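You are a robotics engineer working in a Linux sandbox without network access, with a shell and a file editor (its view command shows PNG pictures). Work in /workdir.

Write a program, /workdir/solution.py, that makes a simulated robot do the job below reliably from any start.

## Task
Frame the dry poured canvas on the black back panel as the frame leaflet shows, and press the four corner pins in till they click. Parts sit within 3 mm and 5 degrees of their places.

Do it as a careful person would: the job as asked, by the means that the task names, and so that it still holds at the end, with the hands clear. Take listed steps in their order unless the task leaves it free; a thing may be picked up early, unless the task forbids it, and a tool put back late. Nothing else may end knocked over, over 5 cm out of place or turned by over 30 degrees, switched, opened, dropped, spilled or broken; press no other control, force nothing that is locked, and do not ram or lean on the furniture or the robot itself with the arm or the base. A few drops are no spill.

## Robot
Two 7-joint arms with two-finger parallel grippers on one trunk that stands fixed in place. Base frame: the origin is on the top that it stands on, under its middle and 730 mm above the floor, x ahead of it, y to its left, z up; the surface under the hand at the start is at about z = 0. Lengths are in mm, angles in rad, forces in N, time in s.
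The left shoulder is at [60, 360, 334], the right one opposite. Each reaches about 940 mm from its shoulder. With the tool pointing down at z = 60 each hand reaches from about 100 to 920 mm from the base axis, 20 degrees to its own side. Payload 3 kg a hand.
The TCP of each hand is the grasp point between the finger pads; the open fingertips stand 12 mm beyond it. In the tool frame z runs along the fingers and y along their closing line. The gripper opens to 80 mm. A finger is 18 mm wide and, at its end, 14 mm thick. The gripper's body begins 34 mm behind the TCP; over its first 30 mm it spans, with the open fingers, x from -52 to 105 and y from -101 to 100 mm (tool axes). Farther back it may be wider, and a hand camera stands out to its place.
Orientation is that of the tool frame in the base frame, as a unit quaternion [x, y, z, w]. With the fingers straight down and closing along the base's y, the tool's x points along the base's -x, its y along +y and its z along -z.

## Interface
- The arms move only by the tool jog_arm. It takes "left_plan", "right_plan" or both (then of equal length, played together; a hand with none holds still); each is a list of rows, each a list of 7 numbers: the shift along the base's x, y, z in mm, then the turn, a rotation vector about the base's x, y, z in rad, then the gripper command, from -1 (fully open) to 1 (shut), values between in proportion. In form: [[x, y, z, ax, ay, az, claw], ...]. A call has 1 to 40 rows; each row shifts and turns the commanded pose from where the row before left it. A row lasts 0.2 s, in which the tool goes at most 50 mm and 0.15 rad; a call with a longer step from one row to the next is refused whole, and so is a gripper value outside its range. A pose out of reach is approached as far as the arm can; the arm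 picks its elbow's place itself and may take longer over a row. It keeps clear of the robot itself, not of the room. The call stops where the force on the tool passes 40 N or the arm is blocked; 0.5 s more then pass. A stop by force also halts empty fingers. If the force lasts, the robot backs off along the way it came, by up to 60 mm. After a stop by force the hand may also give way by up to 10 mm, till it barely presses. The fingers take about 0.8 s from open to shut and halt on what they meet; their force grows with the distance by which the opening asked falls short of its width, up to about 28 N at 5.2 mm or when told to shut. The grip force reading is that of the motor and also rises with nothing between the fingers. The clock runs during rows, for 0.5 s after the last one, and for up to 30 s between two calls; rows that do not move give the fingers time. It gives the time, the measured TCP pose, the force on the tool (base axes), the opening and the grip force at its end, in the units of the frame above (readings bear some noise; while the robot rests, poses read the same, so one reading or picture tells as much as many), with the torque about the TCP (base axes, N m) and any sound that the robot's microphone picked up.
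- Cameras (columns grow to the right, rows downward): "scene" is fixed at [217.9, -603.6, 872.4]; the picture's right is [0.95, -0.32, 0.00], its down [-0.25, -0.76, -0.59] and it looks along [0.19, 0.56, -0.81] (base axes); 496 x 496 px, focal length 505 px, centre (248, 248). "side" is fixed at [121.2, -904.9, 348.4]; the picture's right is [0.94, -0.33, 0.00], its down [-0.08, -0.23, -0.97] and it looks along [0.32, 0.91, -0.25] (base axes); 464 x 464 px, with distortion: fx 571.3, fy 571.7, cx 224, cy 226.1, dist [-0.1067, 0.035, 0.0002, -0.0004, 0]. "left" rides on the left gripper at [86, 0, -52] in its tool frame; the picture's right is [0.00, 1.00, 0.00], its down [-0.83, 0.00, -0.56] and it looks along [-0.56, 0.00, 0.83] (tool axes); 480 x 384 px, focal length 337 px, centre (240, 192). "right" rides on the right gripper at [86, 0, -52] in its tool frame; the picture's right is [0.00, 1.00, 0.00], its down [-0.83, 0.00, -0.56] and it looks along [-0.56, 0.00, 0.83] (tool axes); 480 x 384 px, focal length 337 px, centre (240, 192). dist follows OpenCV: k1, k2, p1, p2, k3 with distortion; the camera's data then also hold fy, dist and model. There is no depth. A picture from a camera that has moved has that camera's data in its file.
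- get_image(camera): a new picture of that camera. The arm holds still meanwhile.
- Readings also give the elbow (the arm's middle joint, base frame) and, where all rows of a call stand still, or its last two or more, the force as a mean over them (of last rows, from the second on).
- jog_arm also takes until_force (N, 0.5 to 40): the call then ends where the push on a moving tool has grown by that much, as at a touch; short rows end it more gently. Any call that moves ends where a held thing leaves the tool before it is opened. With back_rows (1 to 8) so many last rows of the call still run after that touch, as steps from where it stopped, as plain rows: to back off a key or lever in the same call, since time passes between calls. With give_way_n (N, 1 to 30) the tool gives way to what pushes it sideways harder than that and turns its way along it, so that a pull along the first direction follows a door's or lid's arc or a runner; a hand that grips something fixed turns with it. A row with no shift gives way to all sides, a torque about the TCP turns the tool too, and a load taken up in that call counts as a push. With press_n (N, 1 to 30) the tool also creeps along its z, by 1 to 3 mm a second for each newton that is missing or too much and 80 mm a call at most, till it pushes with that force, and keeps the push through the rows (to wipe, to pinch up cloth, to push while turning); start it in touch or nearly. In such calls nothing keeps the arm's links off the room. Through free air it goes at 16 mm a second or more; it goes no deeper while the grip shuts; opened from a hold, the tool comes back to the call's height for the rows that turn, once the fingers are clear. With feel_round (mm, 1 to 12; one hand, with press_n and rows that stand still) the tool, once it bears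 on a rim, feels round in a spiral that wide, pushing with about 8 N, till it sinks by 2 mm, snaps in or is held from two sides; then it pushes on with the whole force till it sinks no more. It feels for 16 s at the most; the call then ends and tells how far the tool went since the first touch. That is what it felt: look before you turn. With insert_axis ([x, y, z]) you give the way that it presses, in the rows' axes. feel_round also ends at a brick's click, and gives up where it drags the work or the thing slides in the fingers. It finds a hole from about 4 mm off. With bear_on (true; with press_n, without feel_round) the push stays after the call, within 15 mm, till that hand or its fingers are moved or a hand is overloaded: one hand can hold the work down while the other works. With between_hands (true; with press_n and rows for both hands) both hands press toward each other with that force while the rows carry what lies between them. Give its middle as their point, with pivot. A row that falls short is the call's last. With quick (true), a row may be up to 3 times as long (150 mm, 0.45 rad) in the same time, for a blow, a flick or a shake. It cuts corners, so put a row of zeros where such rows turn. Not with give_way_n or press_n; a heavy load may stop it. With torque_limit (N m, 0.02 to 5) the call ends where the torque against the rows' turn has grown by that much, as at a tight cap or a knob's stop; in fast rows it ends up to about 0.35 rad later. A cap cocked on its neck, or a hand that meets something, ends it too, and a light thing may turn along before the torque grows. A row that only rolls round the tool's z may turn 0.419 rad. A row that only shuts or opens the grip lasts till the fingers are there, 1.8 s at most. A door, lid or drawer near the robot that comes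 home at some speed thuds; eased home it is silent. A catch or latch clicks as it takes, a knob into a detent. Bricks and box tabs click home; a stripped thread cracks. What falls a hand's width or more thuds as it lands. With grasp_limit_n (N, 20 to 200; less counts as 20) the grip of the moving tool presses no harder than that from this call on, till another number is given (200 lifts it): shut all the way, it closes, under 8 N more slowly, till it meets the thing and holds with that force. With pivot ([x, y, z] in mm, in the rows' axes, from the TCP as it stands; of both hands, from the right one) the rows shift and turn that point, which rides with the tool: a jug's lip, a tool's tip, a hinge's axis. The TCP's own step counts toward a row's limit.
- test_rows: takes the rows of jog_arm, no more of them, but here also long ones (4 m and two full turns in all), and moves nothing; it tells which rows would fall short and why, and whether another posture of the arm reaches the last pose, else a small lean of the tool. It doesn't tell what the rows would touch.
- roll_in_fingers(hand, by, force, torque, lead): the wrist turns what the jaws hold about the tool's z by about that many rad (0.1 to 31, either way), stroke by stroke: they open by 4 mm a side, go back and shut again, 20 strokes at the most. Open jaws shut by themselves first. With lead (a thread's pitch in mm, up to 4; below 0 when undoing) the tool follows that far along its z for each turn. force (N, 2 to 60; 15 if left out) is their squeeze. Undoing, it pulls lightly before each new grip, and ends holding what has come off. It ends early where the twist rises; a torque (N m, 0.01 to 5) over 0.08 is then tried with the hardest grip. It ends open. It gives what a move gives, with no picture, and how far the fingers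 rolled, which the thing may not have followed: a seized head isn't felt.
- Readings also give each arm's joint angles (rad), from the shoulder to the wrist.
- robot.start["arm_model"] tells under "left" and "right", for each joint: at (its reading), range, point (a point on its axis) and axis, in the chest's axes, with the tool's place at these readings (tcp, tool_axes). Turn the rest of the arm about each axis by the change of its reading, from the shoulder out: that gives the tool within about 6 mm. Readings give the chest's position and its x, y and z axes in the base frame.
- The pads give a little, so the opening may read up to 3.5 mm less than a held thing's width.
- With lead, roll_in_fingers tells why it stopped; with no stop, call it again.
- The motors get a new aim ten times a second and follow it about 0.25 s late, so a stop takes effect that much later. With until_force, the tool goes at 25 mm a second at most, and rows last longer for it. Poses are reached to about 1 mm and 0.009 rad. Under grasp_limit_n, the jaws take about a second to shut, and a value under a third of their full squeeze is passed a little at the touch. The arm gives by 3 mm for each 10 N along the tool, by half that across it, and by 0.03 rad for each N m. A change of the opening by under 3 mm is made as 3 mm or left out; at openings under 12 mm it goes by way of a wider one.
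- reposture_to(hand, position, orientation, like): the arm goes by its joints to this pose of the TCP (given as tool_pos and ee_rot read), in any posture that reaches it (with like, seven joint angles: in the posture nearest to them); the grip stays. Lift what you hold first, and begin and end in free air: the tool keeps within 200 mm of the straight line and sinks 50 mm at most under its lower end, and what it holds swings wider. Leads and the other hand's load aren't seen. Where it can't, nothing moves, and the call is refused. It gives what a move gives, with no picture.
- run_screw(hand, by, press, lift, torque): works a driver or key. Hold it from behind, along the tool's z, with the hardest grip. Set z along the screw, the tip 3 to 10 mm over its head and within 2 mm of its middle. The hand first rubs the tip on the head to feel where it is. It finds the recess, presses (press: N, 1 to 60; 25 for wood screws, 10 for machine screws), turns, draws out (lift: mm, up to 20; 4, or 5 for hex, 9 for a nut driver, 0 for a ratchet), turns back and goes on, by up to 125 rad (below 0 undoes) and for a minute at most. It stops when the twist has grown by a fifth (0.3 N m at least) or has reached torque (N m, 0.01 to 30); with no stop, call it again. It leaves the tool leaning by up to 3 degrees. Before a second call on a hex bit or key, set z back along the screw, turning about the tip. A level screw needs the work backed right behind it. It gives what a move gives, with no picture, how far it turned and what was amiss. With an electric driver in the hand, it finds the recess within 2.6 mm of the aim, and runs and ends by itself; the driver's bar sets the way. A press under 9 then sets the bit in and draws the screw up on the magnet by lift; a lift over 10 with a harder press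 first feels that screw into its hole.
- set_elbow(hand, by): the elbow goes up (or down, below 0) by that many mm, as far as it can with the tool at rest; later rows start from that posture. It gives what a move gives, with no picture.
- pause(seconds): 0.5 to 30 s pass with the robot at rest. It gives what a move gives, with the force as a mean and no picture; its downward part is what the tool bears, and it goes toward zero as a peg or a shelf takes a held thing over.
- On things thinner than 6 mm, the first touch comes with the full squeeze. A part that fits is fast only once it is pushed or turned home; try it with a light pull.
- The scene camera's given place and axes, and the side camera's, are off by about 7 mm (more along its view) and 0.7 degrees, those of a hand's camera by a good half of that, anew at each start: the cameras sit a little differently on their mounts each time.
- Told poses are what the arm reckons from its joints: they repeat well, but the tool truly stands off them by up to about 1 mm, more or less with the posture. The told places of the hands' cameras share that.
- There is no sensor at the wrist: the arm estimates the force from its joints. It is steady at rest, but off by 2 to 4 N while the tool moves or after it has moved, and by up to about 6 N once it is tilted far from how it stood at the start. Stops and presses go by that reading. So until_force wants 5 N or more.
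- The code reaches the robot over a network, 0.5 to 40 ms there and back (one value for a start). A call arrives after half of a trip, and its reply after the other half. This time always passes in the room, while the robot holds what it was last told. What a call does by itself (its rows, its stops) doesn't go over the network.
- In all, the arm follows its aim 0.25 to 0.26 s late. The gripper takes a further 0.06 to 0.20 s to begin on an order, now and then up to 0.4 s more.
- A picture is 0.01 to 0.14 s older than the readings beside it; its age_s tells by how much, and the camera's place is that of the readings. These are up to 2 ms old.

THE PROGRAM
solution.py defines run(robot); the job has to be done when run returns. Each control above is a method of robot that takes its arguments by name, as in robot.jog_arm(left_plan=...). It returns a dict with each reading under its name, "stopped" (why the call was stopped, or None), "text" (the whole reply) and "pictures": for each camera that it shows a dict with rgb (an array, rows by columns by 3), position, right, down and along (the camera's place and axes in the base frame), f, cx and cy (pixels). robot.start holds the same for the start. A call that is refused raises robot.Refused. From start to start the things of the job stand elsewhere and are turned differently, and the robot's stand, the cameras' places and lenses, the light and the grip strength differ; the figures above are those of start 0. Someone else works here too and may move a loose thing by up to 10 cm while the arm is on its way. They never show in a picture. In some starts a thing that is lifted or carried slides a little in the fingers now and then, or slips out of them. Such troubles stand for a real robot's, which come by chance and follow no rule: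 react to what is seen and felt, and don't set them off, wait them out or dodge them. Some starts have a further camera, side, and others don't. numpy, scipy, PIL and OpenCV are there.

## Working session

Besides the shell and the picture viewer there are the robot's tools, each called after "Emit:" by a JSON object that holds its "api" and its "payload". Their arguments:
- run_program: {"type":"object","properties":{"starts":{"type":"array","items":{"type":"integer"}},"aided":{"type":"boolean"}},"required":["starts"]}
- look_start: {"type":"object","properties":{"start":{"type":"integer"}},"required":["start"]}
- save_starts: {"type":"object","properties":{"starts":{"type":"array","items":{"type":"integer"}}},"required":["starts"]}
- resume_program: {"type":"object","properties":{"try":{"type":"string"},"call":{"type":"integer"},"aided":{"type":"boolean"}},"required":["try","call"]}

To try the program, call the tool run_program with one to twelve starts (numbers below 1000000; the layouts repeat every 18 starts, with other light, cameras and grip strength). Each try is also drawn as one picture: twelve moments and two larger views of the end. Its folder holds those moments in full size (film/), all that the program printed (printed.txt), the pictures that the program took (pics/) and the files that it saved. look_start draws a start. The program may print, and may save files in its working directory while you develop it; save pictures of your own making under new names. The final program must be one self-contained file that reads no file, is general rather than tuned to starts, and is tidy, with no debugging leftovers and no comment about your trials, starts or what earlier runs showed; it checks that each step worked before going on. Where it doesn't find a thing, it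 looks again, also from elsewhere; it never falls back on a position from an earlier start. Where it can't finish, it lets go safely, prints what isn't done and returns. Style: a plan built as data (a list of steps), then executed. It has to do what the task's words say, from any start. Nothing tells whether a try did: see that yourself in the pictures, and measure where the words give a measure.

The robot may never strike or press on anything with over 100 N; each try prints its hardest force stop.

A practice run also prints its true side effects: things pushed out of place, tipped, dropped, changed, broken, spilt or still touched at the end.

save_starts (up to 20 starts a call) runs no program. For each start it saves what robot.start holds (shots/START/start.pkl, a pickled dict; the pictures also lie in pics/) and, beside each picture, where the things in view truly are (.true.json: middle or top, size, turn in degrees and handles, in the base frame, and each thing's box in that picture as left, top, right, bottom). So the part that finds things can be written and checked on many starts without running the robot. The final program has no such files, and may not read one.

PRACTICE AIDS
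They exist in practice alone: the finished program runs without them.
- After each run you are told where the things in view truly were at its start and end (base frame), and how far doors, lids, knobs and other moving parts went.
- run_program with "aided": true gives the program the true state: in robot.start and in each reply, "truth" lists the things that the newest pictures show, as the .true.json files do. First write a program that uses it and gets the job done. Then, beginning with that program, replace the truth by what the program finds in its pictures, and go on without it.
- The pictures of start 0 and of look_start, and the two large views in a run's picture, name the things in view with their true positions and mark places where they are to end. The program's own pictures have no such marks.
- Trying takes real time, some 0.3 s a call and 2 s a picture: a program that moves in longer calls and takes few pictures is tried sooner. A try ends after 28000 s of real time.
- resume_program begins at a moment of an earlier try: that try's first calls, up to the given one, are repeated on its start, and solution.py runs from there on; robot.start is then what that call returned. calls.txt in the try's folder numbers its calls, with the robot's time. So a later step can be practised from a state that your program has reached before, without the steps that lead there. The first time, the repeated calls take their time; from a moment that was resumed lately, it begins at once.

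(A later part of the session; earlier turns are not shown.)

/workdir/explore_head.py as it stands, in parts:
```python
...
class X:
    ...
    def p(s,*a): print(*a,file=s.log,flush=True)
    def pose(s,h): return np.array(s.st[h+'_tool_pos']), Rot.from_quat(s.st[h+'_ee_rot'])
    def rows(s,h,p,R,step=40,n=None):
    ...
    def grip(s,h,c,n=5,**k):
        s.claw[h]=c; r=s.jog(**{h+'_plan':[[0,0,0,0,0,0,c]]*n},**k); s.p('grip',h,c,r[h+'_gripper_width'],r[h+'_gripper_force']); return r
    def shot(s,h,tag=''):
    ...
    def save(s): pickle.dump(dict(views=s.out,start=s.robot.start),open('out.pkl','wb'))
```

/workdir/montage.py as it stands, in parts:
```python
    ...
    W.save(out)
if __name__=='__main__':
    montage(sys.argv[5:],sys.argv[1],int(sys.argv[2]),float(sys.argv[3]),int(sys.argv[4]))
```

View /workdir/v/a.png

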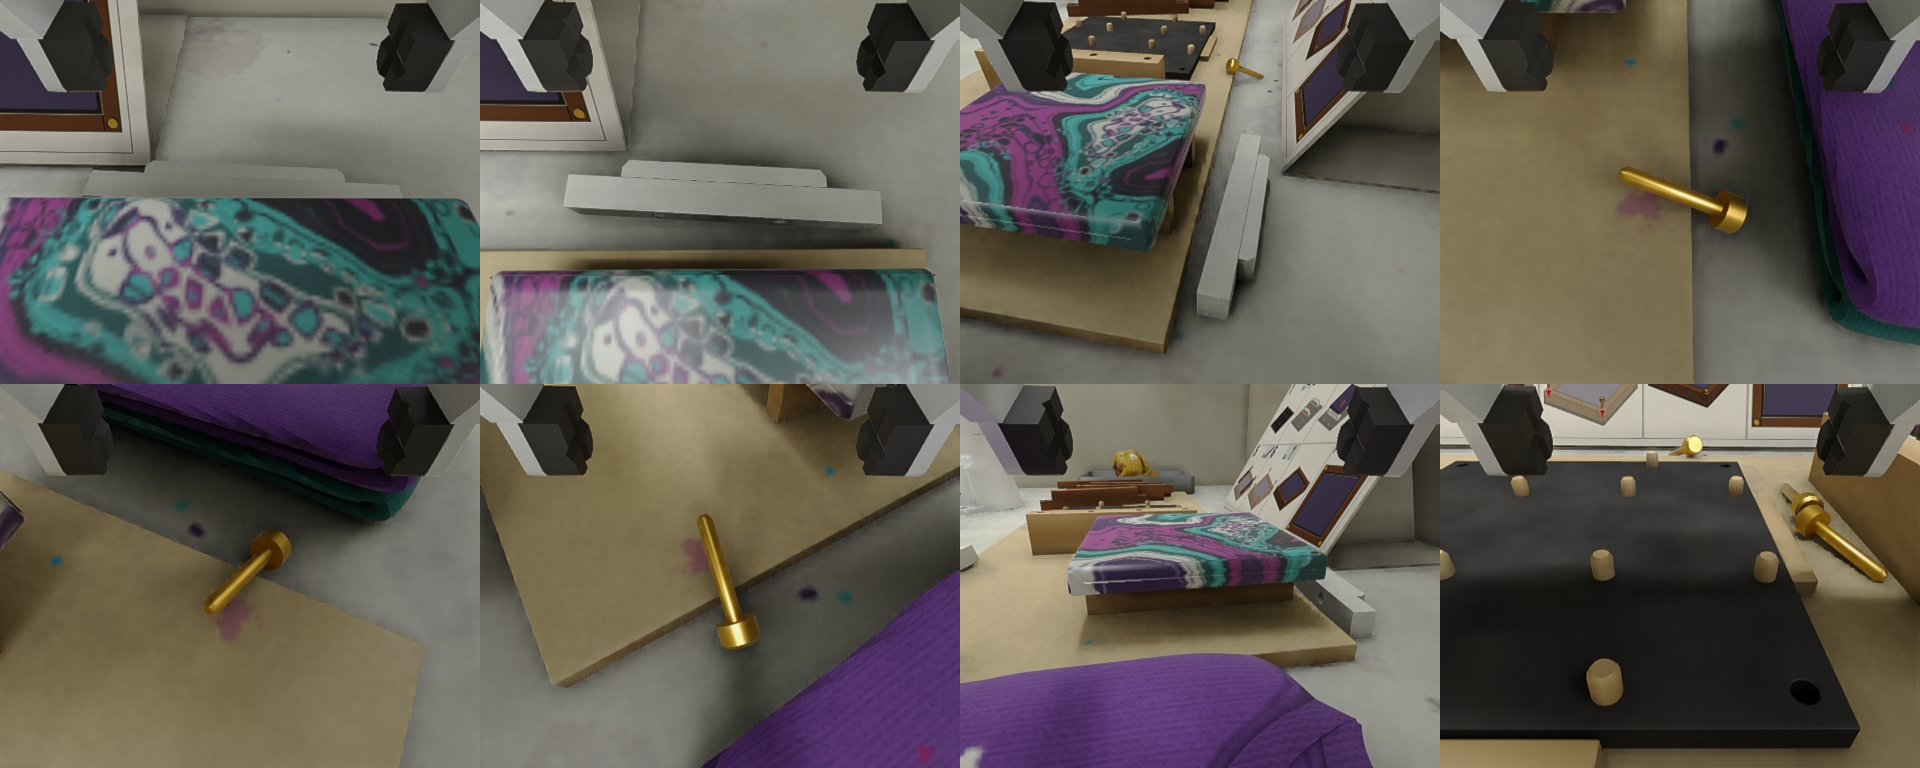

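View /workdir/v/b.png

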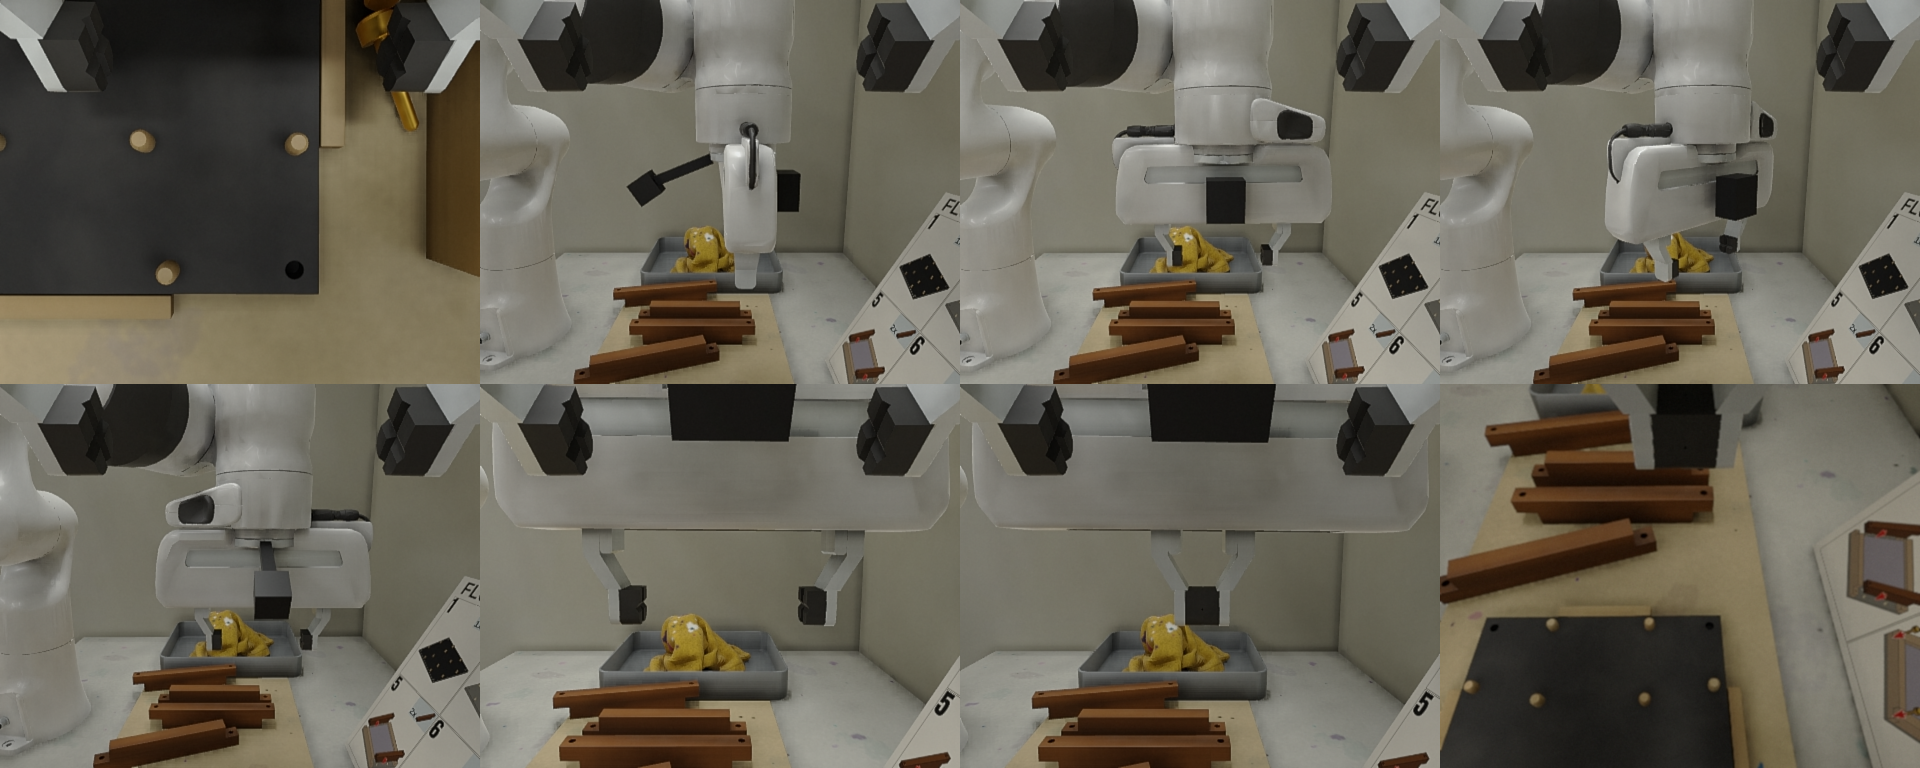

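```bash
mkdir -p /workdir/src && cd /workdir && cat > src/a_geometry.py <<'E'
import itertools
import math

import cv2
import numpy as np
from scipy.spatial.transform import Rotation

# ---------------------------------------------------------------------------------------------
# Geometry. Poses are 4 x 4 matrices, lengths are in mm and named angles in degrees.
# ---------------------------------------------------------------------------------------------

UP = np.array([0.0, 0.0, 1.0])


def unit(v):
    return v / np.maximum(np.linalg.norm(v, axis=-1, keepdims=True), 1e-9)


def pose(rotation=np.eye(3), place=(0, 0, 0)):
    T = np.eye(4)
    T[:3, :3], T[:3, 3] = rotation, place
    return T


def shift(x=0.0, y=0.0, z=0.0):
    return pose(place=(x, y, z))


def turn(axis, degrees):
    c, s = math.cos(math.radians(degrees)), math.sin(math.radians(degrees))
    i, j = {"x": (1, 2), "y": (2, 0), "z": (0, 1)}[axis]
    T = np.eye(4)
    T[i, i], T[i, j], T[j, i], T[j, j] = c, -s, s, c
    return T


def twist(v):
    """The pose of a shift v[:3] and a rotation vector v[3:]."""
    return pose(cv2.Rodrigues(np.array(v[3:], float))[0], v[:3])


def untwist(T):
    return np.r_[T[:3, 3], Rotation.from_matrix(T[:3, :3]).as_rotvec()]


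def inverse(T):
    return pose(T[:3, :3].T, -T[:3, :3].T @ T[:3, 3])


def apply(T, points):
    return np.asarray(points, float) @ T[:3, :3].T + T[:3, 3]


def step_between(A, B):
    """The shift and the rotation vector, in base axes, that lead from pose A to pose B."""
    return np.r_[B[:3, 3] - A[:3, 3], Rotation.from_matrix(B[:3, :3] @ A[:3, :3].T).as_rotvec()]


def stepped(A, step):
    return pose(twist(step)[:3, :3] @ A[:3, :3], A[:3, 3] + step[:3])


def heading(v):
    return math.degrees(math.atan2(v[1], v[0]))


def angle_between(a, b):
    return math.degrees(math.acos(np.clip(unit(a) @ unit(b), -1, 1)))


def box(x, y, z, T=np.eye(4)):
    """A box, given by its ranges in the frame T, as (pose of its middle, half sizes)."""
    ranges = np.array([x, y, z], float)
    return T @ shift(*ranges.mean(1)), abs(ranges[:, 1] - ranges[:, 0]) / 2


def placed(T, boxes):
    return [(T @ B, half) for B, half in boxes]


def hidden(eye, points, boxes, margin=0.0):
    """Which points lie behind or in one of the boxes, as seen from the eye."""
    if not len(boxes) or not len(points):
        return np.zeros(len(points), bool)
    B = np.array([b for b, _ in boxes])
    half = np.array([h for _, h in boxes])[:, None] + margin
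    start = (eye - B[:, None, :3, 3]) @ B[:, :3, :3]
    ray = (points - eye) @ B[:, :3, :3]
    ray[abs(ray) < 1e-9] = 1e-9
    a, b = (-half - start) / ray, (half - start) / ray
    enter, leave = np.minimum(a, b).max(2), np.maximum(a, b).min(2)
    return ((enter < leave) & (enter < 1) & (leave > 0)).any(0)
E
cat > src/b_vision.py <<'E'


# ---------------------------------------------------------------------------------------------
# Shapes, pictures and the fit of a shape's edges to pictures.
# ---------------------------------------------------------------------------------------------

class Shape:
    """A rigid thing: straight edges, round pieces that stand along z, and the boxes it fills."""

    def __init__(self, boxes):
        self.boxes, self.lathes, self.rings = boxes, [], []
        self.edges = np.zeros((0, 4, 3))

    def add_prism(self, outline, half_width, spacing=3.0, floor=True):
        """Adds an anticlockwise (x, z) outline that is drawn out along y."""
        corners = np.array([(x, 0, z) for x, z in outline], float)
        ways = np.roll(corners, -1, 0) - corners
        normals = unit(ways[:, [2, 1, 0]] * [1, 0, -1])
        side = np.array([0, 1.0, 0])
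        for k, corner in enumerate(corners):
            if floor or k > 0:
                for s in (-side, side):
                    self.add_edge(corner + half_width * s, ways[k], normals[k], s, spacing)
            if ways[k - 1] @ normals[k] < 0 or ways[k] @ normals[k - 1] < 0:
                self.add_edge(corner - half_width * side, 2 * half_width * side, normals[k - 1],
                              normals[k], spacing / 2)
        return self

    def add_edge(self, start, way, normal_a, normal_b, spacing):
        length = np.linalg.norm(way)
        if length > 5:
            shares = np.linspace(1.5, length - 1.5, max(2, int(length / spacing))) / length
            rows = [(start + s * way, way / length, normal_a, normal_b) for s in shares]
            self.edges = np.concatenate([self.edges, rows])

    def outline(self, eye):
        """Points on the edges that face the eye, and the edges' directions, in the own frame."""
        at, way, normal_a, normal_b = self.edges.transpose(1, 0, 2)
        sight = unit(eye - at)
        seen = np.maximum((sight * normal_a).sum(1), (sight * normal_b).sum(1)) > 0.03
        pieces = [(at[seen], way[seen])]
        pieces += [piece for lathe in self.lathes for piece in lathe_outline(eye, *lathe)]
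        for centre, radius, facing in self.rings:
            if unit(eye - centre)[2] * facing > 0.4:
                out, along = circle(16)
                pieces.append((centre + radius * out, along))
        at, way = (np.concatenate(column) for column in zip(*pieces))
        seen = ~hidden(eye, at, self.boxes, -0.3)
        return at[seen], way[seen]


def circle(count):
    a = np.arange(count) * 2 * np.pi / count
    return np.c_[np.cos(a), np.sin(a), 0 * a], np.c_[-np.sin(a), np.cos(a), 0 * a]


def lathe_outline(eye, foot, profile, spacing=1.5):
    """The outline of a round piece, given from below as (radius, height) pairs."""
    eye = eye - foot
    away, bearing = math.hypot(eye[0], eye[1]), math.atan2(eye[1], eye[0])
    profile = np.array(profile, float)
    ways = np.diff(profile, axis=0)
    normals = unit(ways[:, ::-1] * [1, -1])
    for (r, z), way, normal in zip(profile, ways, normals):
        length = np.linalg.norm(way)
        if normal[0] > 0.5 and length > 1.5:
            cosine = (normal[0] * r + normal[1] * (z - eye[2])) / (normal[0] * max(away, 1e-6))
            if abs(cosine) < 0.98:
                count = max(2, int(length / spacing))
                radius, height = (np.outer((np.arange(count) + 0.5) / count, way) + (r, z)).T
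                for a in (bearing - math.acos(cosine), bearing + math.acos(cosine)):
                    out = np.array([math.cos(a), math.sin(a), 0])
                    yield (foot + np.outer(radius, out) + np.outer(height, UP),
                           np.tile((way[0] * out + way[1] * UP) / length, (count, 1)))
    for k in range(1, len(ways)):
        r, z = profile[k]
        if ways[k] @ normals[k - 1] < 0:
            out, along = circle(max(12, int(2 * np.pi * r / spacing)))
            sight = unit(eye - r * out - z * UP)
            before, after = ((sight * (n[0] * out + n[1] * UP)).sum(1) for n in normals[k - 1:k + 1])
            rim = before * after < 0
            yield foot + r * out[rim] + z * UP, along[rim]


class View:
    """A picture with the pose of its camera (x right, y down, z along the view)."""

    def __init__(self, picture, hand=None, blinds=()):
        self.rgb = np.asarray(picture["rgb"])[..., :3].astype(np.float32)
        axes = np.array([picture["right"], picture["down"], picture["along"]], float).T
        self.told = pose(Rotation.from_matrix(axes).as_matrix(), picture["position"])
        self.camera = self.told
        self.f, self.centre = picture["f"], np.array([picture["cx"], picture["cy"]]) - 0.5
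        self.size = np.array(self.rgb.shape[1::-1])
        self.hand, self.blinds = hand, list(blinds)
        smooth = cv2.GaussianBlur(self.rgb, (0, 0), 0.7)
        self.slopes = [cv2.Scharr(smooth, -1, dx, 1 - dx, scale=1 / 32) for dx in (1, 0)]

    @property
    def eye(self):
        return self.camera[:3, 3]

    def project(self, points):
        local = apply(inverse(self.camera), points)
        return self.f * local[..., :2] / np.maximum(local[..., 2:], 1) + self.centre

    def on_level(self, pixels, z):
        """Where the rays through these pixels meet the height z."""
        flat = (np.asarray(pixels, float) - self.centre) / self.f
        rays = np.concatenate([flat, np.ones_like(flat[..., :1])], -1) @ self.camera[:3, :3].T
        return self.eye + rays * (z - self.eye[2]) / np.minimum(rays[..., 2:], -1e-3)

    def shows(self, points, boxes=(), border=3):
        pixels = self.project(points)
        inside = ((pixels >= border) & (pixels <= self.size - 1 - border)).all(1)
        return inside & ~hidden(self.eye, points, self.blinds + list(boxes))

    def sample(self, image, pixels):
        pixels = np.asarray(pixels, np.float32)
        flat = pixels.reshape(-1, pixels.shape[-2], 2)
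        values = cv2.remap(image, flat, None, cv2.INTER_LINEAR, borderMode=cv2.BORDER_REPLICATE)
        return values.reshape(pixels.shape[:-1] + image.shape[2:])

    def drawn(self, shape, T, boxes=()):
        """The visible outline of a shape at pose T: points, pixels and normals in the picture."""
        at, way = shape.outline(apply(inverse(T), self.eye))
        at, way = apply(T, at), way @ T[:3, :3].T
        seen = self.shows(at, boxes)
        at, way = at[seen], way[seen]
        pixels = self.project(at)
        return at, pixels, unit(self.project(at + 0.1 * way) - pixels)[:, ::-1] * [1, -1]

    def nearest_edges(self, pixels, normals, reach):
        """How far along each normal the best edge lies, in pixels, and how strong it is."""
        steps = np.arange(-math.ceil(2 * reach) - 1, math.ceil(2 * reach) + 2) / 2
        alongs = normals[:, ::-1] * [1, -1]
        grid = (pixels[:, None, None] + steps[:, None, None] * normals[:, None, None]
                + np.array([-1.2, 0, 1.2])[:, None] * alongs[:, None, None]).reshape(len(pixels), -1, 2)
        gx, gy = (self.sample(g, grid).reshape(len(pixels), -1, 3, 3).mean(2) for g in self.slopes)
        nx, ny = normals.T[:, :, None, None]
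        strength = np.linalg.norm(gx * nx + gy * ny, axis=2)
        skew = np.linalg.norm(gy * nx - gx * ny, axis=2)[:, 1:-1]
        low, mid, high = strength[:, :-2], strength[:, 1:-1], strength[:, 2:]
        clean = np.where((mid >= low) & (mid > high), np.maximum(mid - skew, 0), 0)
        best = (np.sqrt(clean) * np.exp(-0.5 * (steps[1:-1] / reach) ** 2)).argmax(1)
        low, mid, high, clean = (a[np.arange(len(pixels)), best] for a in (low, mid, high, clean))
        fine = (low - high) / np.minimum(low - 2 * mid + high, -1e-6) / 4
        return steps[1:-1][best] + np.clip(fine, -0.25, 0.25), clean

    def edge_equations(self, shape, T, reach, boxes=()):
        """Outline points, their pixels per mm of shift, and the misfits with their weights."""
        at, pixels, normals = self.drawn(shape, T, boxes)
        if not len(at):
            return at, at, np.zeros(0), np.zeros(0)
        misfit, strength = self.nearest_edges(pixels, normals, reach)
        local = apply(inverse(self.camera), at)
        depth = local[:, 2:]
        slope = np.c_[normals, -(normals * local[:, :2]).sum(1, keepdims=True) / depth] * self.f / depth
        weight = np.clip((strength - 1) / 6, 0, 1) / (1 + (misfit / (0.3 * reach)) ** 2)
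        return at, slope @ self.camera[:3, :3].T, misfit, weight


def motion_rows(at, slope, T):
    """Pixels per unit of a twist in the frame T."""
    local = slope @ T[:3, :3]
    return np.c_[local, np.cross(apply(inverse(T), at), local)]


def fit(shape, T, views, spread, boxes=(), reaches=(6, 4, 3, 2, 2, 1.5)):
    """Moves a shape onto the edges in the views. Spread is the doubt about T along its own
    axes, in mm and degrees. Gives the pose and the share of the outline that lies on edges."""
    stiffness = np.diag(1 / (np.array(spread, float) * [1, 1, 1, *[np.pi / 180] * 3] + 1e-6) ** 2)
    first, share = T, 0.0
    for reach in reaches:
        at, slope, misfit, weight = (np.concatenate(column) for column in zip(
            *(view.edge_equations(shape, T, reach, boxes) for view in views)))
        if len(at) < 10:
            return T, 0.0
        rows = motion_rows(at, slope, T)
        share = float(np.mean((abs(misfit) < 1) & (weight > 0.08)))
        T = T @ twist(np.linalg.solve(rows.T * weight @ rows + stiffness,
                                      rows.T @ (weight * misfit) - stiffness @ untwist(inverse(first) @ T)))
    return T, share
E
cat > /workdir/dev.py <<'E'
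import pickle, glob, sys, os
for f in sorted(glob.glob('/workdir/src/[a-y]_*.py')):
    exec(compile(open(f).read(), f, 'exec'))
from PIL import Image
def overlay(view, items, scale=2, crop=None, boxes=()):
    im=cv2.resize(view.rgb.astype(np.uint8),None,fx=scale,fy=scale,interpolation=cv2.INTER_CUBIC)
    allp=[]
    for shape,T in items:
        at,px,n=view.drawn(shape,T,boxes); allp.append(px)
        for p in px: cv2.circle(im,tuple(np.round(((p+0.5)*scale-0.5)*16).astype(int)),12,(0,255,255),-1,cv2.LINE_AA,4)
    if crop is not None:
        c=np.concatenate(allp); c=(c.min(0)+c.max(0))/2*scale if len(c) else view.centre*scale
        im=cv2.getRectSubPix(im,crop,tuple(map(float,c)))
    return im[::-1,::-1]
def sheet(ims,out,cols):
    h=max(i.shape[0] for i in ims); w=max(i.shape[1] for i in ims)
    W=np.zeros((h*((len(ims)+cols-1)//cols),w*cols,3),np.uint8)
    for j,i in enumerate(ims): W[j//cols*h:j//cols*h+i.shape[0],j%cols*w:j%cols*w+i.shape[1]]=i
    Image.fromarray(W).save(out)
E
cat > /tmp/cal.py <<'E'
exec(open('/workdir/dev.py').read())
def fingers(T,w):
    return [box((-13,13),(s*(w/2-4),s*(w/2+30)),(-40,14),T) for s in (-1,1)]
def load(run):
    D=pickle.load(open(run+'/out.pkl','rb')); V=[]
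    for v in D['views']:
        h=v['hand']; s=v['state']; T=pose(Rotation.from_quat(s[h+'_ee_rot']).as_matrix(),s[h+'_tool_pos'])
        w=View(v['pic'],h,fingers(T,s[h+'_gripper_width'])); w.tool=T; w.tag=v['tag']; w.truth=v['truth']; w.state=s; V.append(w)
    return V
PEGS=[(a*40,b*30) for a in(-1,1) for b in (-1,1)]+[(a*90,b*40) for a in(-1,1) for b in (-1,1)]+[(a*40,b*90) for a in(-1,1) for b in (-1,1)]
def panel(half=100,r=4,rt=2.5,zt=8,h=12,hole=3.5,th=6,pi=(40,30),po=(90,40),hc=90):
    S=Shape([box((-half,half),(-half,half),(-th,0))]).add_prism([(-half,-th),(half,-th),(half,0),(-half,0)],half,4)
    for a in(-1,1):
        for b in (-1,1):
            for x,y in (pi,po,po[::-1]): S.lathes.append((np.array([a*x,b*y,0.]),[(0,0),(r,0),(r,zt),(rt,h),(0,h)]))
            S.rings.append((np.array([a*hc,b*hc,0.]),hole,1))
    return S
def calibrate(V,S,P,zfree=False):
    M={h:np.eye(4) for h in('left','right')}
    for reach in (14,10,7,5,3,2,2,1.5):
        H=np.diag(np.r_[[1/16]*3,[1/0.01**2]*3,[1/16]*3,[1/0.01**2]*3,1e-4,1e-4,1e-4 if zfree else 1e6,1e12,1e12,1]*0.01); g=np.zeros(18); res=[]
        for v in V:
            v.camera=v.told@M[v.hand]
            at,sl,mf,w=v.edge_equations(S,P,reach,STOPS(P))
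            J=np.zeros((len(at),18)); k=0 if v.hand=='left' else 6
            J[:,k:k+6]=-motion_rows(at,sl,v.camera); J[:,12:]=motion_rows(at,sl,P)
            H+=J.T*w@J; g+=J.T@(w*mf); res.append(np.sqrt((w*mf**2).sum()/w.sum()))
        d=np.linalg.solve(H,g); M['left']=M['left']@twist(d[:6]); M['right']=M['right']@twist(d[6:12]); P=P@twist(d[12:])
    return M,P,res
def STOPS(P): return [box((-41,41),(100.5,110),(-6,0),P@turn('z',a)) for a in (0,90,180,270)]
if __name__=='__main__':
  np.set_printoptions(precision=2,suppress=True,linewidth=160)
  for run,P0 in (('runs/005_start0',(353,-52)),('runs/005_start1',(353,-52)),('runs/006_start12',(353,98))):
    V=load(run); C=[v for v in V if v.tag=='cal']; S=panel()
    for mode in('cam','tcp'):
        if mode=='tcp':
            N=np.mean([inverse(v.tool)@v.told for v in C],0); N[:3,:3]=Rotation.from_matrix(N[:3,:3]).as_matrix()
            for v in C: v.told=v.tool@N
        M,P,res=calibrate(C,S,shift(*P0,18),True)
        print(run,mode,P[:3,3],round(heading(P[:3,0]),2),[untwist(M[h])*[1,1,1,57.3,57.3,57.3] for h in M],np.array(res))
        E=[]
        for v in C:
            v.camera=v.told@M[v.hand]; Q,sh=fit(S,P,[v],(5,5,.01,.01,.01,5),STOPS(P)); E.append((untwist(inverse(P)@Q)*[1,1,1,57.3,57.3,57.3])[[0,1,5]])
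        print(np.array(E).T)
E
cd /workdir && python3 /tmp/cal.py
```

```text
runs/005_start0 cam [352.44 -51.71  20.1 ] -0.39 [array([-1.16, -0.6 , -1.14, -0.06,  0.15,  0.2 ]), array([ 2.57,  2.75, -2.85,  0.02, -0.34,  0.27])] [0.42 0.48 0.4  0.47 0.35 0.49 0.42 0.58]
[[-0.1  -0.48 -0.03 -0.27  0.07  0.51  0.07  0.44]
 [ 0.26  0.11 -0.24 -0.54  0.02 -0.05  0.05  0.83]
 [ 0.03 -0.01 -0.04  0.01  0.03  0.03 -0.06 -0.01]]
runs/005_start0 tcp [352.48 -52.37  20.62] -0.76 [array([-1.38, -0.22, -1.59, -0.04,  0.09,  0.56]), array([ 2.99,  2.91, -3.32,  0.03, -0.51,  0.61])] [0.4  0.44 0.41 0.46 0.39 0.49 0.43 0.49]
[[-0.06 -0.39 -0.16 -0.02 -0.01  0.52  0.25  0.1 ]
 [ 0.01  0.13 -0.31 -0.72  0.26 -0.02  0.06  0.6 ]
 [ 0.02  0.04 -0.04 -0.04  0.04 -0.02 -0.04 -0.01]]
runs/005_start1 cam [352.38 -52.28  19.48] -0.21 [array([-1.1 ,  1.71,  1.08,  0.23, -0.19, -0.05]), array([ 1.81,  0.48, -3.16,  0.15,  0.13,  0.12])] [0.48 0.4  0.39 0.39 0.4  0.44 0.42 0.38]
[[ 0.33 -0.2   0.02  0.05 -0.15  0.05  0.09 -0.  ]
 [-0.44 -0.13 -0.04  0.07  0.23  0.35 -0.21  0.19]
 [-0.05 -0.02  0.04  0.03 -0.01  0.06 -0.04 -0.05]]
runs/005_start1 tcp [352.97 -52.46  19.83] -0.21 [array([-0.88,  2.13,  0.81,  0.24, -0.25, -0.07]), array([ 1.29,  1.27, -3.41,  0.23,  0.21,  0.13])] [0.41 0.4  0.47 0.42 0.38 0.39 0.39 0.39]
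[[ 0.19  0.05  0.33 -0.16  0.02 -0.15 -0.03 -0.02]
 [ 0.02 -0.18  0.11  0.52  0.   -0.06 -0.09 -0.16]
 [-0.05 -0.07  0.05  0.05  0.01  0.04  0.01 -0.05]]
runs/006_start12 cam [352.8   97.25  20.57] 0.47 [array([ 1.64,  1.33,  3.32,  0.29, -0.27, -0.13]), array([ 1.79,  2.51,  1.87,  0.18, -0.3 , -0.41])] [0.35 0.41 0.38 0.39 0.4  0.38 0.42 0.45]
[[-0.12 -0.1  -0.08 -0.09  0.15  0.04  0.11  0.22]
 [-0.07  0.31  0.01 -0.12 -0.28 -0.1   0.04  0.33]
 [-0.05 -0.01  0.05  0.    0.   -0.02  0.05 -0.  ]]
runs/006_start12 tcp [352.99  97.82  20.03] 0.03 [array([ 2.25,  0.89,  3.96,  0.27, -0.31,  0.31]), array([ 2.4 ,  2.6 ,  2.35,  0.14, -0.38, -0.  ])] [0.37 0.42 0.38 0.42 0.36 0.39 0.41 0.39]
[[-0.1   0.31 -0.03  0.2   0.14 -0.16  0.01 -0.2 ]
 [ 0.16  0.06 -0.06 -0.01 -0.02 -0.17  0.15 -0.15]
 [ 0.05  0.06 -0.06 -0.05 -0.    0.05 -0.02  0.02]]
```

```bash
cd /workdir && cat > /tmp/dims.py <<'E'
exec(open('/tmp/cal.py').read().split("if __name__")[0])
np.set_printoptions(precision=2,suppress=True,linewidth=160)
def cost(S,Ts,V,boxes=lambda T:()):
    c=[]
    for T,v in zip(Ts,V):
        at,sl,mf,w=v.edge_equations(S,T,2.5,boxes(T)); c.append(np.log1p((mf/0.7)**2)[w>0.01])
    return np.concatenate(c).mean()
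def tune(make,par,T,V,spread,boxes=lambda T:(),each=True,rounds=4):
    Ts=list(T) if isinstance(T,list) else [T]*len(V)
    for it in range(rounds):
        S=make(**par)
        if each: Ts=[fit(S,t,[v],spread,boxes(t))[0] for t,v in zip(Ts,V)]
        else: Ts=[fit(S,Ts[0],V,spread,boxes(Ts[0]))[0]]*len(V)
        for k in par:
            xs=par[k]+np.arange(-4,5)*(0.3 if it<2 else 0.1)
            cs=[cost(make(**{**par,k:x}),Ts,V,boxes) for x in xs]
            par[k]=round(float(xs[np.argmin(np.convolve(np.pad(cs,1,'edge'),[.25,.5,.25],'valid'))]),2)
    print(par,round(min(cs),3)); return make(**par),Ts
def get(run,P0):
    V=load(run); C=[v for v in V if v.tag=='cal']
    M,P,res=calibrate(C,panel(h=10,zt=6,th=8),shift(*P0,20),False)
    for v in V: v.camera=v.told@M[v.hand]
    return V,P
if __name__=='__main__':
    V,P=get('runs/006_start12',(353,98))
    W=[v for v in V if v.tag in('peg',)]+[v for v in V if v.tag=='cal'][4:]
    S,Ts=tune(panel,dict(r=4,rt=2.5,zt=6,h=10,hole=3.5,th=8,hc=90,half=100),P,W,(2,2,2,.5,.5,.5),STOPS)
    ims=[overlay(v,[(S,T)],2,(640,500),STOPS(T)) for v,T in zip(W[:2],Ts)]
    def pin(rh=7.5,lh=9,rs=3,rt=1.5,lt=3,L=49,ch=0.5):
        S=Shape([]); S.lathes.append((np.zeros(3),[(0,-L),(rt,-L),(rs,-L+lt),(rs,-lh),(rh,-lh),(rh,-ch),(rh-ch,0),(0,0)])); return S
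    W=[v for v in V if v.tag=='pin']
    v=W[0]; hd=v.on_level(np.array([479-(1742-1440),383-217.]),26); tp=v.on_level(np.array([479-(1622-1440),383-174.]),14)
    print(hd,tp)
    best=None
    for zh in (20,24,28):
        hd=v.on_level(np.array([479-(1742-1440),383-217.]),zh)
        z=unit(hd-tp); x=unit(np.cross(UP,z)); T=pose(np.c_[x,np.cross(z,x),z],hd)
        T,sh=fit(pin(),T,W,(5,5,5,15,15,.01),reaches=(20,15,10,8,6,4,3,2,2)); print(sh,T[:3,3],T[:3,2])
        if best is None or sh>best[0]: best=sh,T
    S,Ts=tune(pin,dict(rh=7.5,lh=9,rs=3,rt=1.5,lt=3,L=49,ch=0.5),best[1],W,(.5,.5,.3,1,1,.01))
    ims+=[overlay(v,[(S,T)],3,(420,500)) for v,T in zip(W,Ts)]
    sheet([np.hstack(ims[:2]),np.hstack(ims[2:])],'v/a.png',1)
E
python3 /tmp/dims.py
```

```text
{'r': 3.7, 'rt': 3.0, 'zt': 7.3, 'h': 9.3, 'hole': 3.5, 'th': 8.3, 'hc': 90.0, 'half': 100.0} 0.397
[ 263.97 -298.96   26.  ] [ 285.28 -256.67   14.  ]
0.23389830508474577 [ 266.59 -299.55   16.52] [-0.43 -0.87  0.23]
0.2593856655290102 [ 264.11 -298.37   21.8 ] [-0.46 -0.84  0.29]
0.272108843537415 [ 263.97 -298.4    22.07] [-0.45 -0.85  0.27]
{'rh': 8.1, 'lh': 9.1, 'rs': 3.1, 'rt': 1.3, 'lt': 2.1, 'L': 49.1, 'ch': 2.3} 0.856
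```

View /workdir/v/a.png

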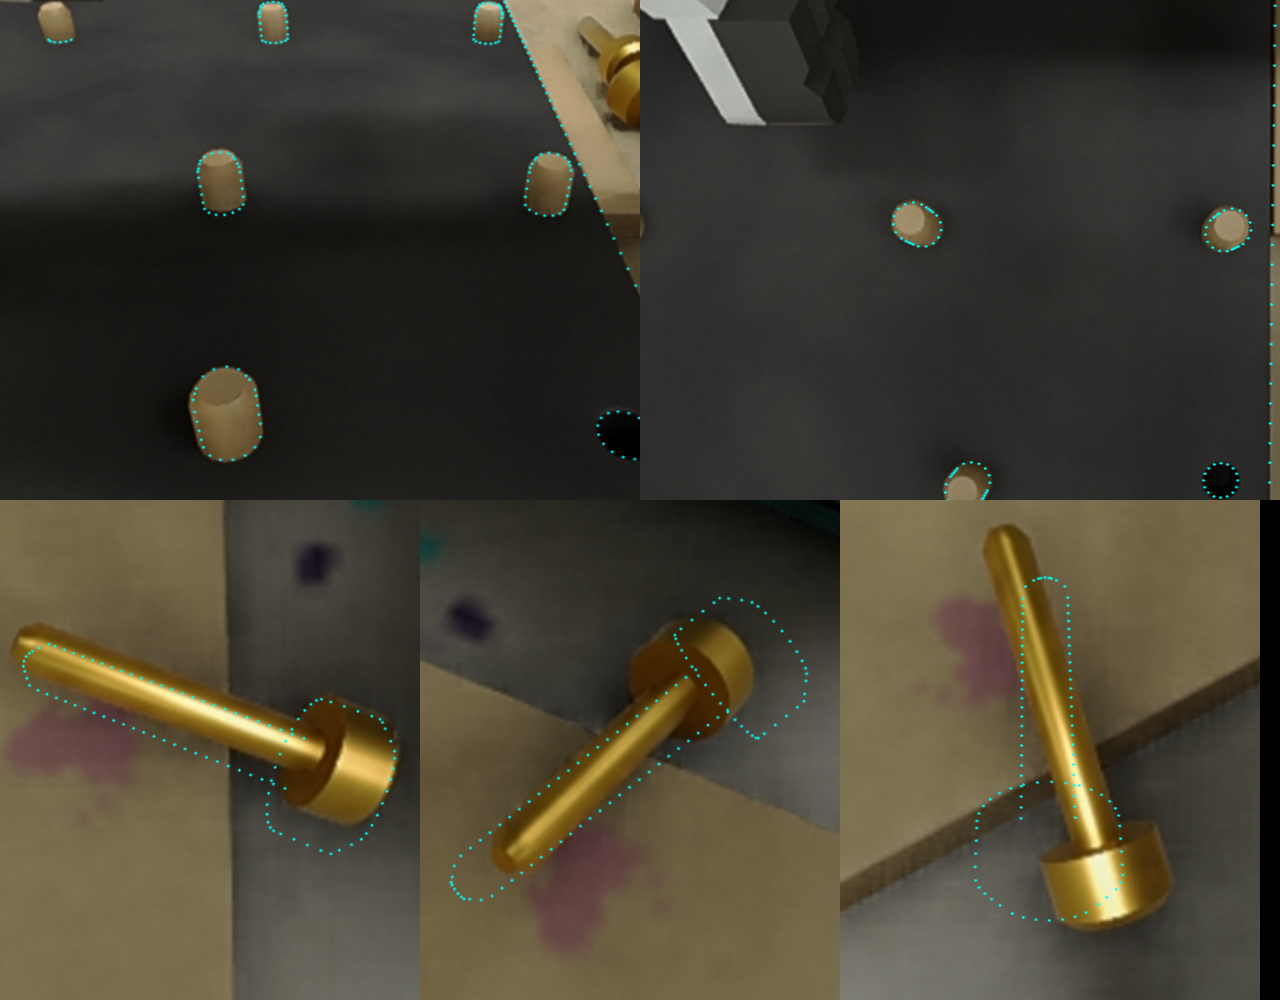

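```bash
cd /workdir && cat > /tmp/dims2.py <<'E'
exec(open('/tmp/dims.py').read().split("if __name__")[0])
def chroma(v):
    s=cv2.GaussianBlur(v.rgb,(0,0),0.7)
    c=np.clip(1-(s[...,2]+4)/(s[...,0]+4),0,0.8)*200
    im=np.dstack([c,s.mean(2)*0.3,0*c]).astype(np.float32)
    v.slopes=[cv2.Scharr(im,-1,dx,1-dx,scale=1/32) for dx in (1,0)]
V,P=get('runs/006_start12',(353,98))
def pin(rh=7.5,lh=9,rs=3,rt=1.5,lt=3,L=49,ch=0.5):
    S=Shape([]); S.lathes.append((np.zeros(3),[(0,-L),(rt,-L),(rs,-L+lt),(rs,-lh),(rh,-lh),(rh,-ch),(rh-ch,0),(0,0)])); return S
W=[v for v in V if v.tag=='pin']
for v in W: chroma(v)
v=W[0]; hd=v.on_level(np.array([479-(1742-1440),383-217.]),7); tp=v.on_level(np.array([479-(1622-1440),383-174.]),28)
z=unit(hd-tp); x=unit(np.cross(UP,z)); T=pose(np.c_[x,np.cross(z,x),z],hd)
T,sh=fit(pin(),T,W,(5,5,5,15,15,.01),reaches=(15,10,8,6,4,3,2,2)); print(sh,T[:3,3],T[:3,2],apply(T,[0,0,-24.5]))
S,Ts=tune(pin,dict(rh=7.5,lh=9,rs=3,rt=1.5,lt=3,L=49,ch=0.5),T,W,(.5,.5,.3,1,1,.01))
ims=[overlay(v,[(S,T)],3,(420,420)) for v,T in zip(W,Ts)]
def spacer(L=74,h=16,H=25,m=49,c=3,w=10,wm=10):
    S=Shape([box((-L,L),(-w,w),(0,h)),box((-m,m),(-wm,wm),(h,H-c))]).add_prism([(-L,0),(L,0),(L,h),(m,h),(m,H-c),(m-c,H),(-m+c,H),(-m,H-c),(-m,h),(-L,h)],w); return S
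W=[v for v in V if v.tag=='spacer'][1:]
T=shift(525,-186,10)@turn('z',87)@turn('x',90)@shift(0,0,-12.5)
B=[box((338,488),(-257,-107),(42,59))]
T,sh=fit(spacer(),T,W,(3,3,3,2,2,2),B); print(sh,apply(T,[0,0,12.5]))
S,Ts=tune(spacer,dict(L=74,h=16,H=25,m=49,c=3,w=10),T,W,(.5,.5,.5,.3,.3,.3),lambda T:B)
im2=[overlay(v,[(S,T)],2,(630,420),B) for v,T in zip(W[:1],Ts)]
im2.append(cv2.resize(np.clip(W[1].rgb[::-1,::-1][120:330,180:338]*1.3,0,255).astype(np.uint8),(630,840),interpolation=cv2.INTER_CUBIC))
im2[0]=np.vstack([im2[0],cv2.resize(np.clip(W[0].rgb[::-1,::-1][130:270,70:280]*1.3,0,255).astype(np.uint8),(630,420),interpolation=cv2.INTER_CUBIC)])
Image.fromarray(np.vstack([np.hstack(ims),np.hstack(im2)])).save('v/a.png')
V,P=get('runs/005_start1',(353,-52))
def lower(L=100,H=34,h=17,m=80,w=10,r=3.5,hc=90):
    S=Shape([box((-L,L),(-w,w),(0,h)),box((-m,m),(-w,w),(h,H))]).add_prism([(-L,0),(L,0),(L,h),(m,h),(m,H),(-m,H),(-m,h),(-L,h)],w)
    S.rings=[(np.array([s*hc,0,h]),r,1) for s in(-1,1)]; return S
def upper(L=100,H=34,h=17,m=80,w=10,r=3.5,hc=90):
    S=Shape([box((-L,L),(-w,w),(h,H)),box((-m,m),(-w,w),(0,h))]).add_prism([(-m,0),(m,0),(m,h),(L,h),(L,H),(-L,H),(-L,h),(-m,h)],w)
    S.rings=[(np.array([s*hc,0,H]),r,1) for s in(-1,1)]; return S
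for mk,T in((lower,shift(419,104,12)@turn('z',-15)),(upper,shift(353,171,12))):
    W=[v for v in V if len(v.drawn(mk(),T)[0])>60]
    T,sh=fit(mk(),T,W,(3,3,1,1,1,2)); print(len(W),sh,T[:3,3])
    S,Ts=tune(mk,dict(L=100,H=34,h=17,m=80,w=10,r=3.5,hc=90),T,W,(.5,.5,.3,.1,.1,.1))
E
python3 /tmp/dims2.py
```

```text
Traceback (most recent call last):
  File "/tmp/dims2.py", line 1, in <module>
    exec(open('/tmp/dims.py').read().split("if __name__")[0])
    ~~~~^^^^^^^^^^^^^^^^^^^^^^^^^^^^^^^^^^^^^^^^^^^^^^^^^^^^^
  File "<string>", line 1
    exec(open('/tmp/cal.py').read().split("
                                          ^
SyntaxError: unterminated string literal (detected at line 1)
```

View /workdir/v/a.png

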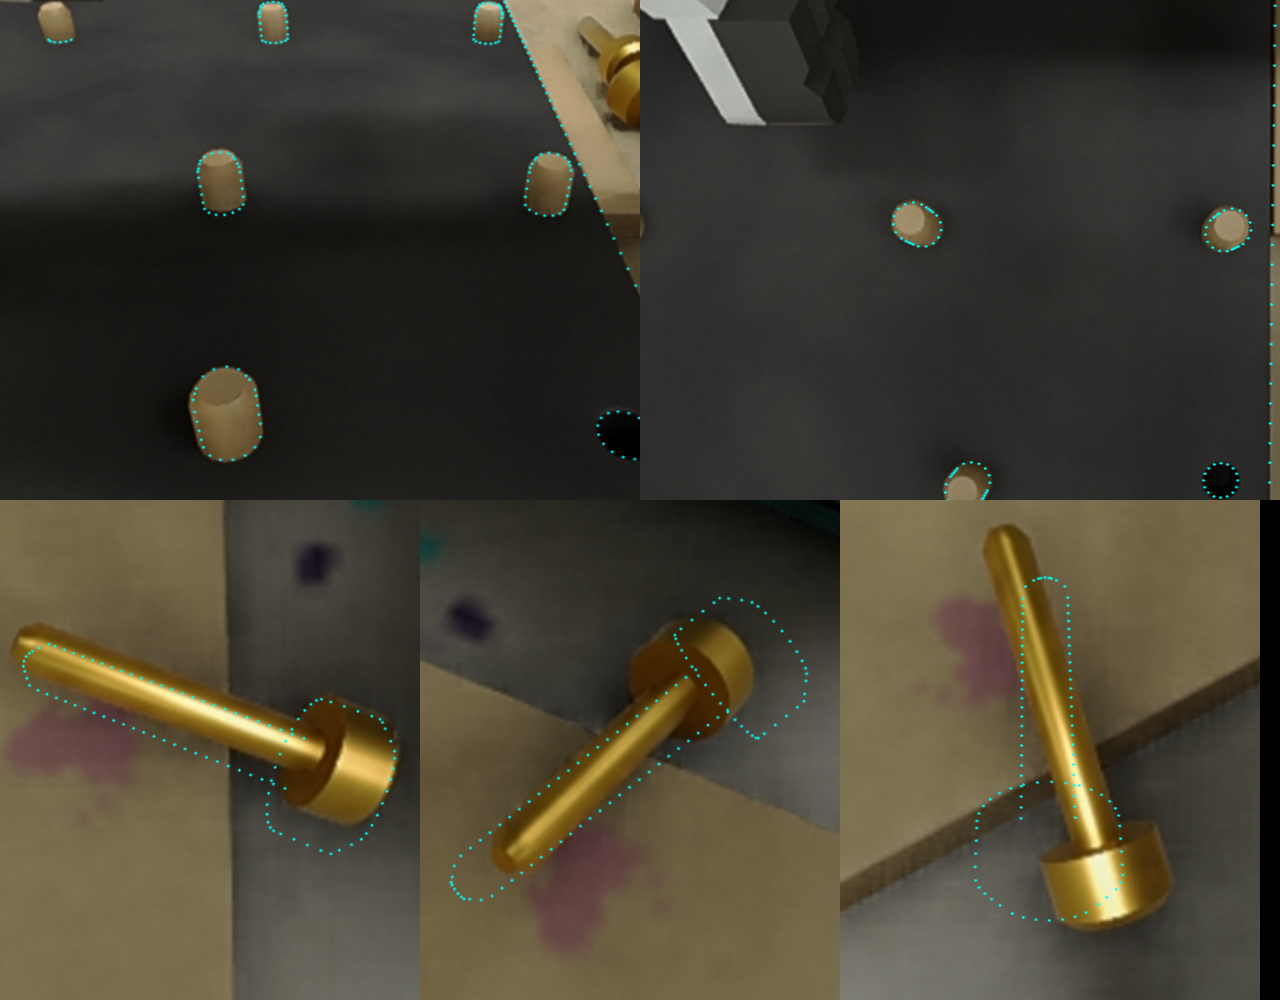

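```bash
cd /workdir && sed -i '1s/.*/exec(open("\/tmp\/dims.py").read().split("\\nif __name__")[0])/' /tmp/dims2.py && python3 /tmp/dims2.py
```

```text
0.8338983050847457 [ 272.16 -301.1     5.03] [-0.15 -0.88 -0.45] [ 275.93 -279.5    15.96]
{'rh': 7.3, 'lh': 9.2, 'rs': 3.0, 'rt': 1.5, 'lt': 2.6, 'L': 49.0, 'ch': -0.2} 0.266
0.8739946380697051 [ 525.07 -186.93    8.92]
{'L': 74.1, 'h': 15.9, 'H': 25.0, 'm': 49.1, 'c': 2.5, 'w': 9.7} 0.184
14 0.889744824265768 [419.11 103.87  10.83]
{'L': 100.1, 'H': 33.9, 'h': 16.6, 'm': 79.6, 'w': 10.0, 'r': 3.3, 'hc': 90.2} 0.118
5 0.8583138173302107 [352.43 170.73   9.72]
{'L': 100.0, 'H': 34.0, 'h': 17.4, 'm': 79.5, 'w': 10.0, 'r': 3.6, 'hc': 89.9} 0.178
```

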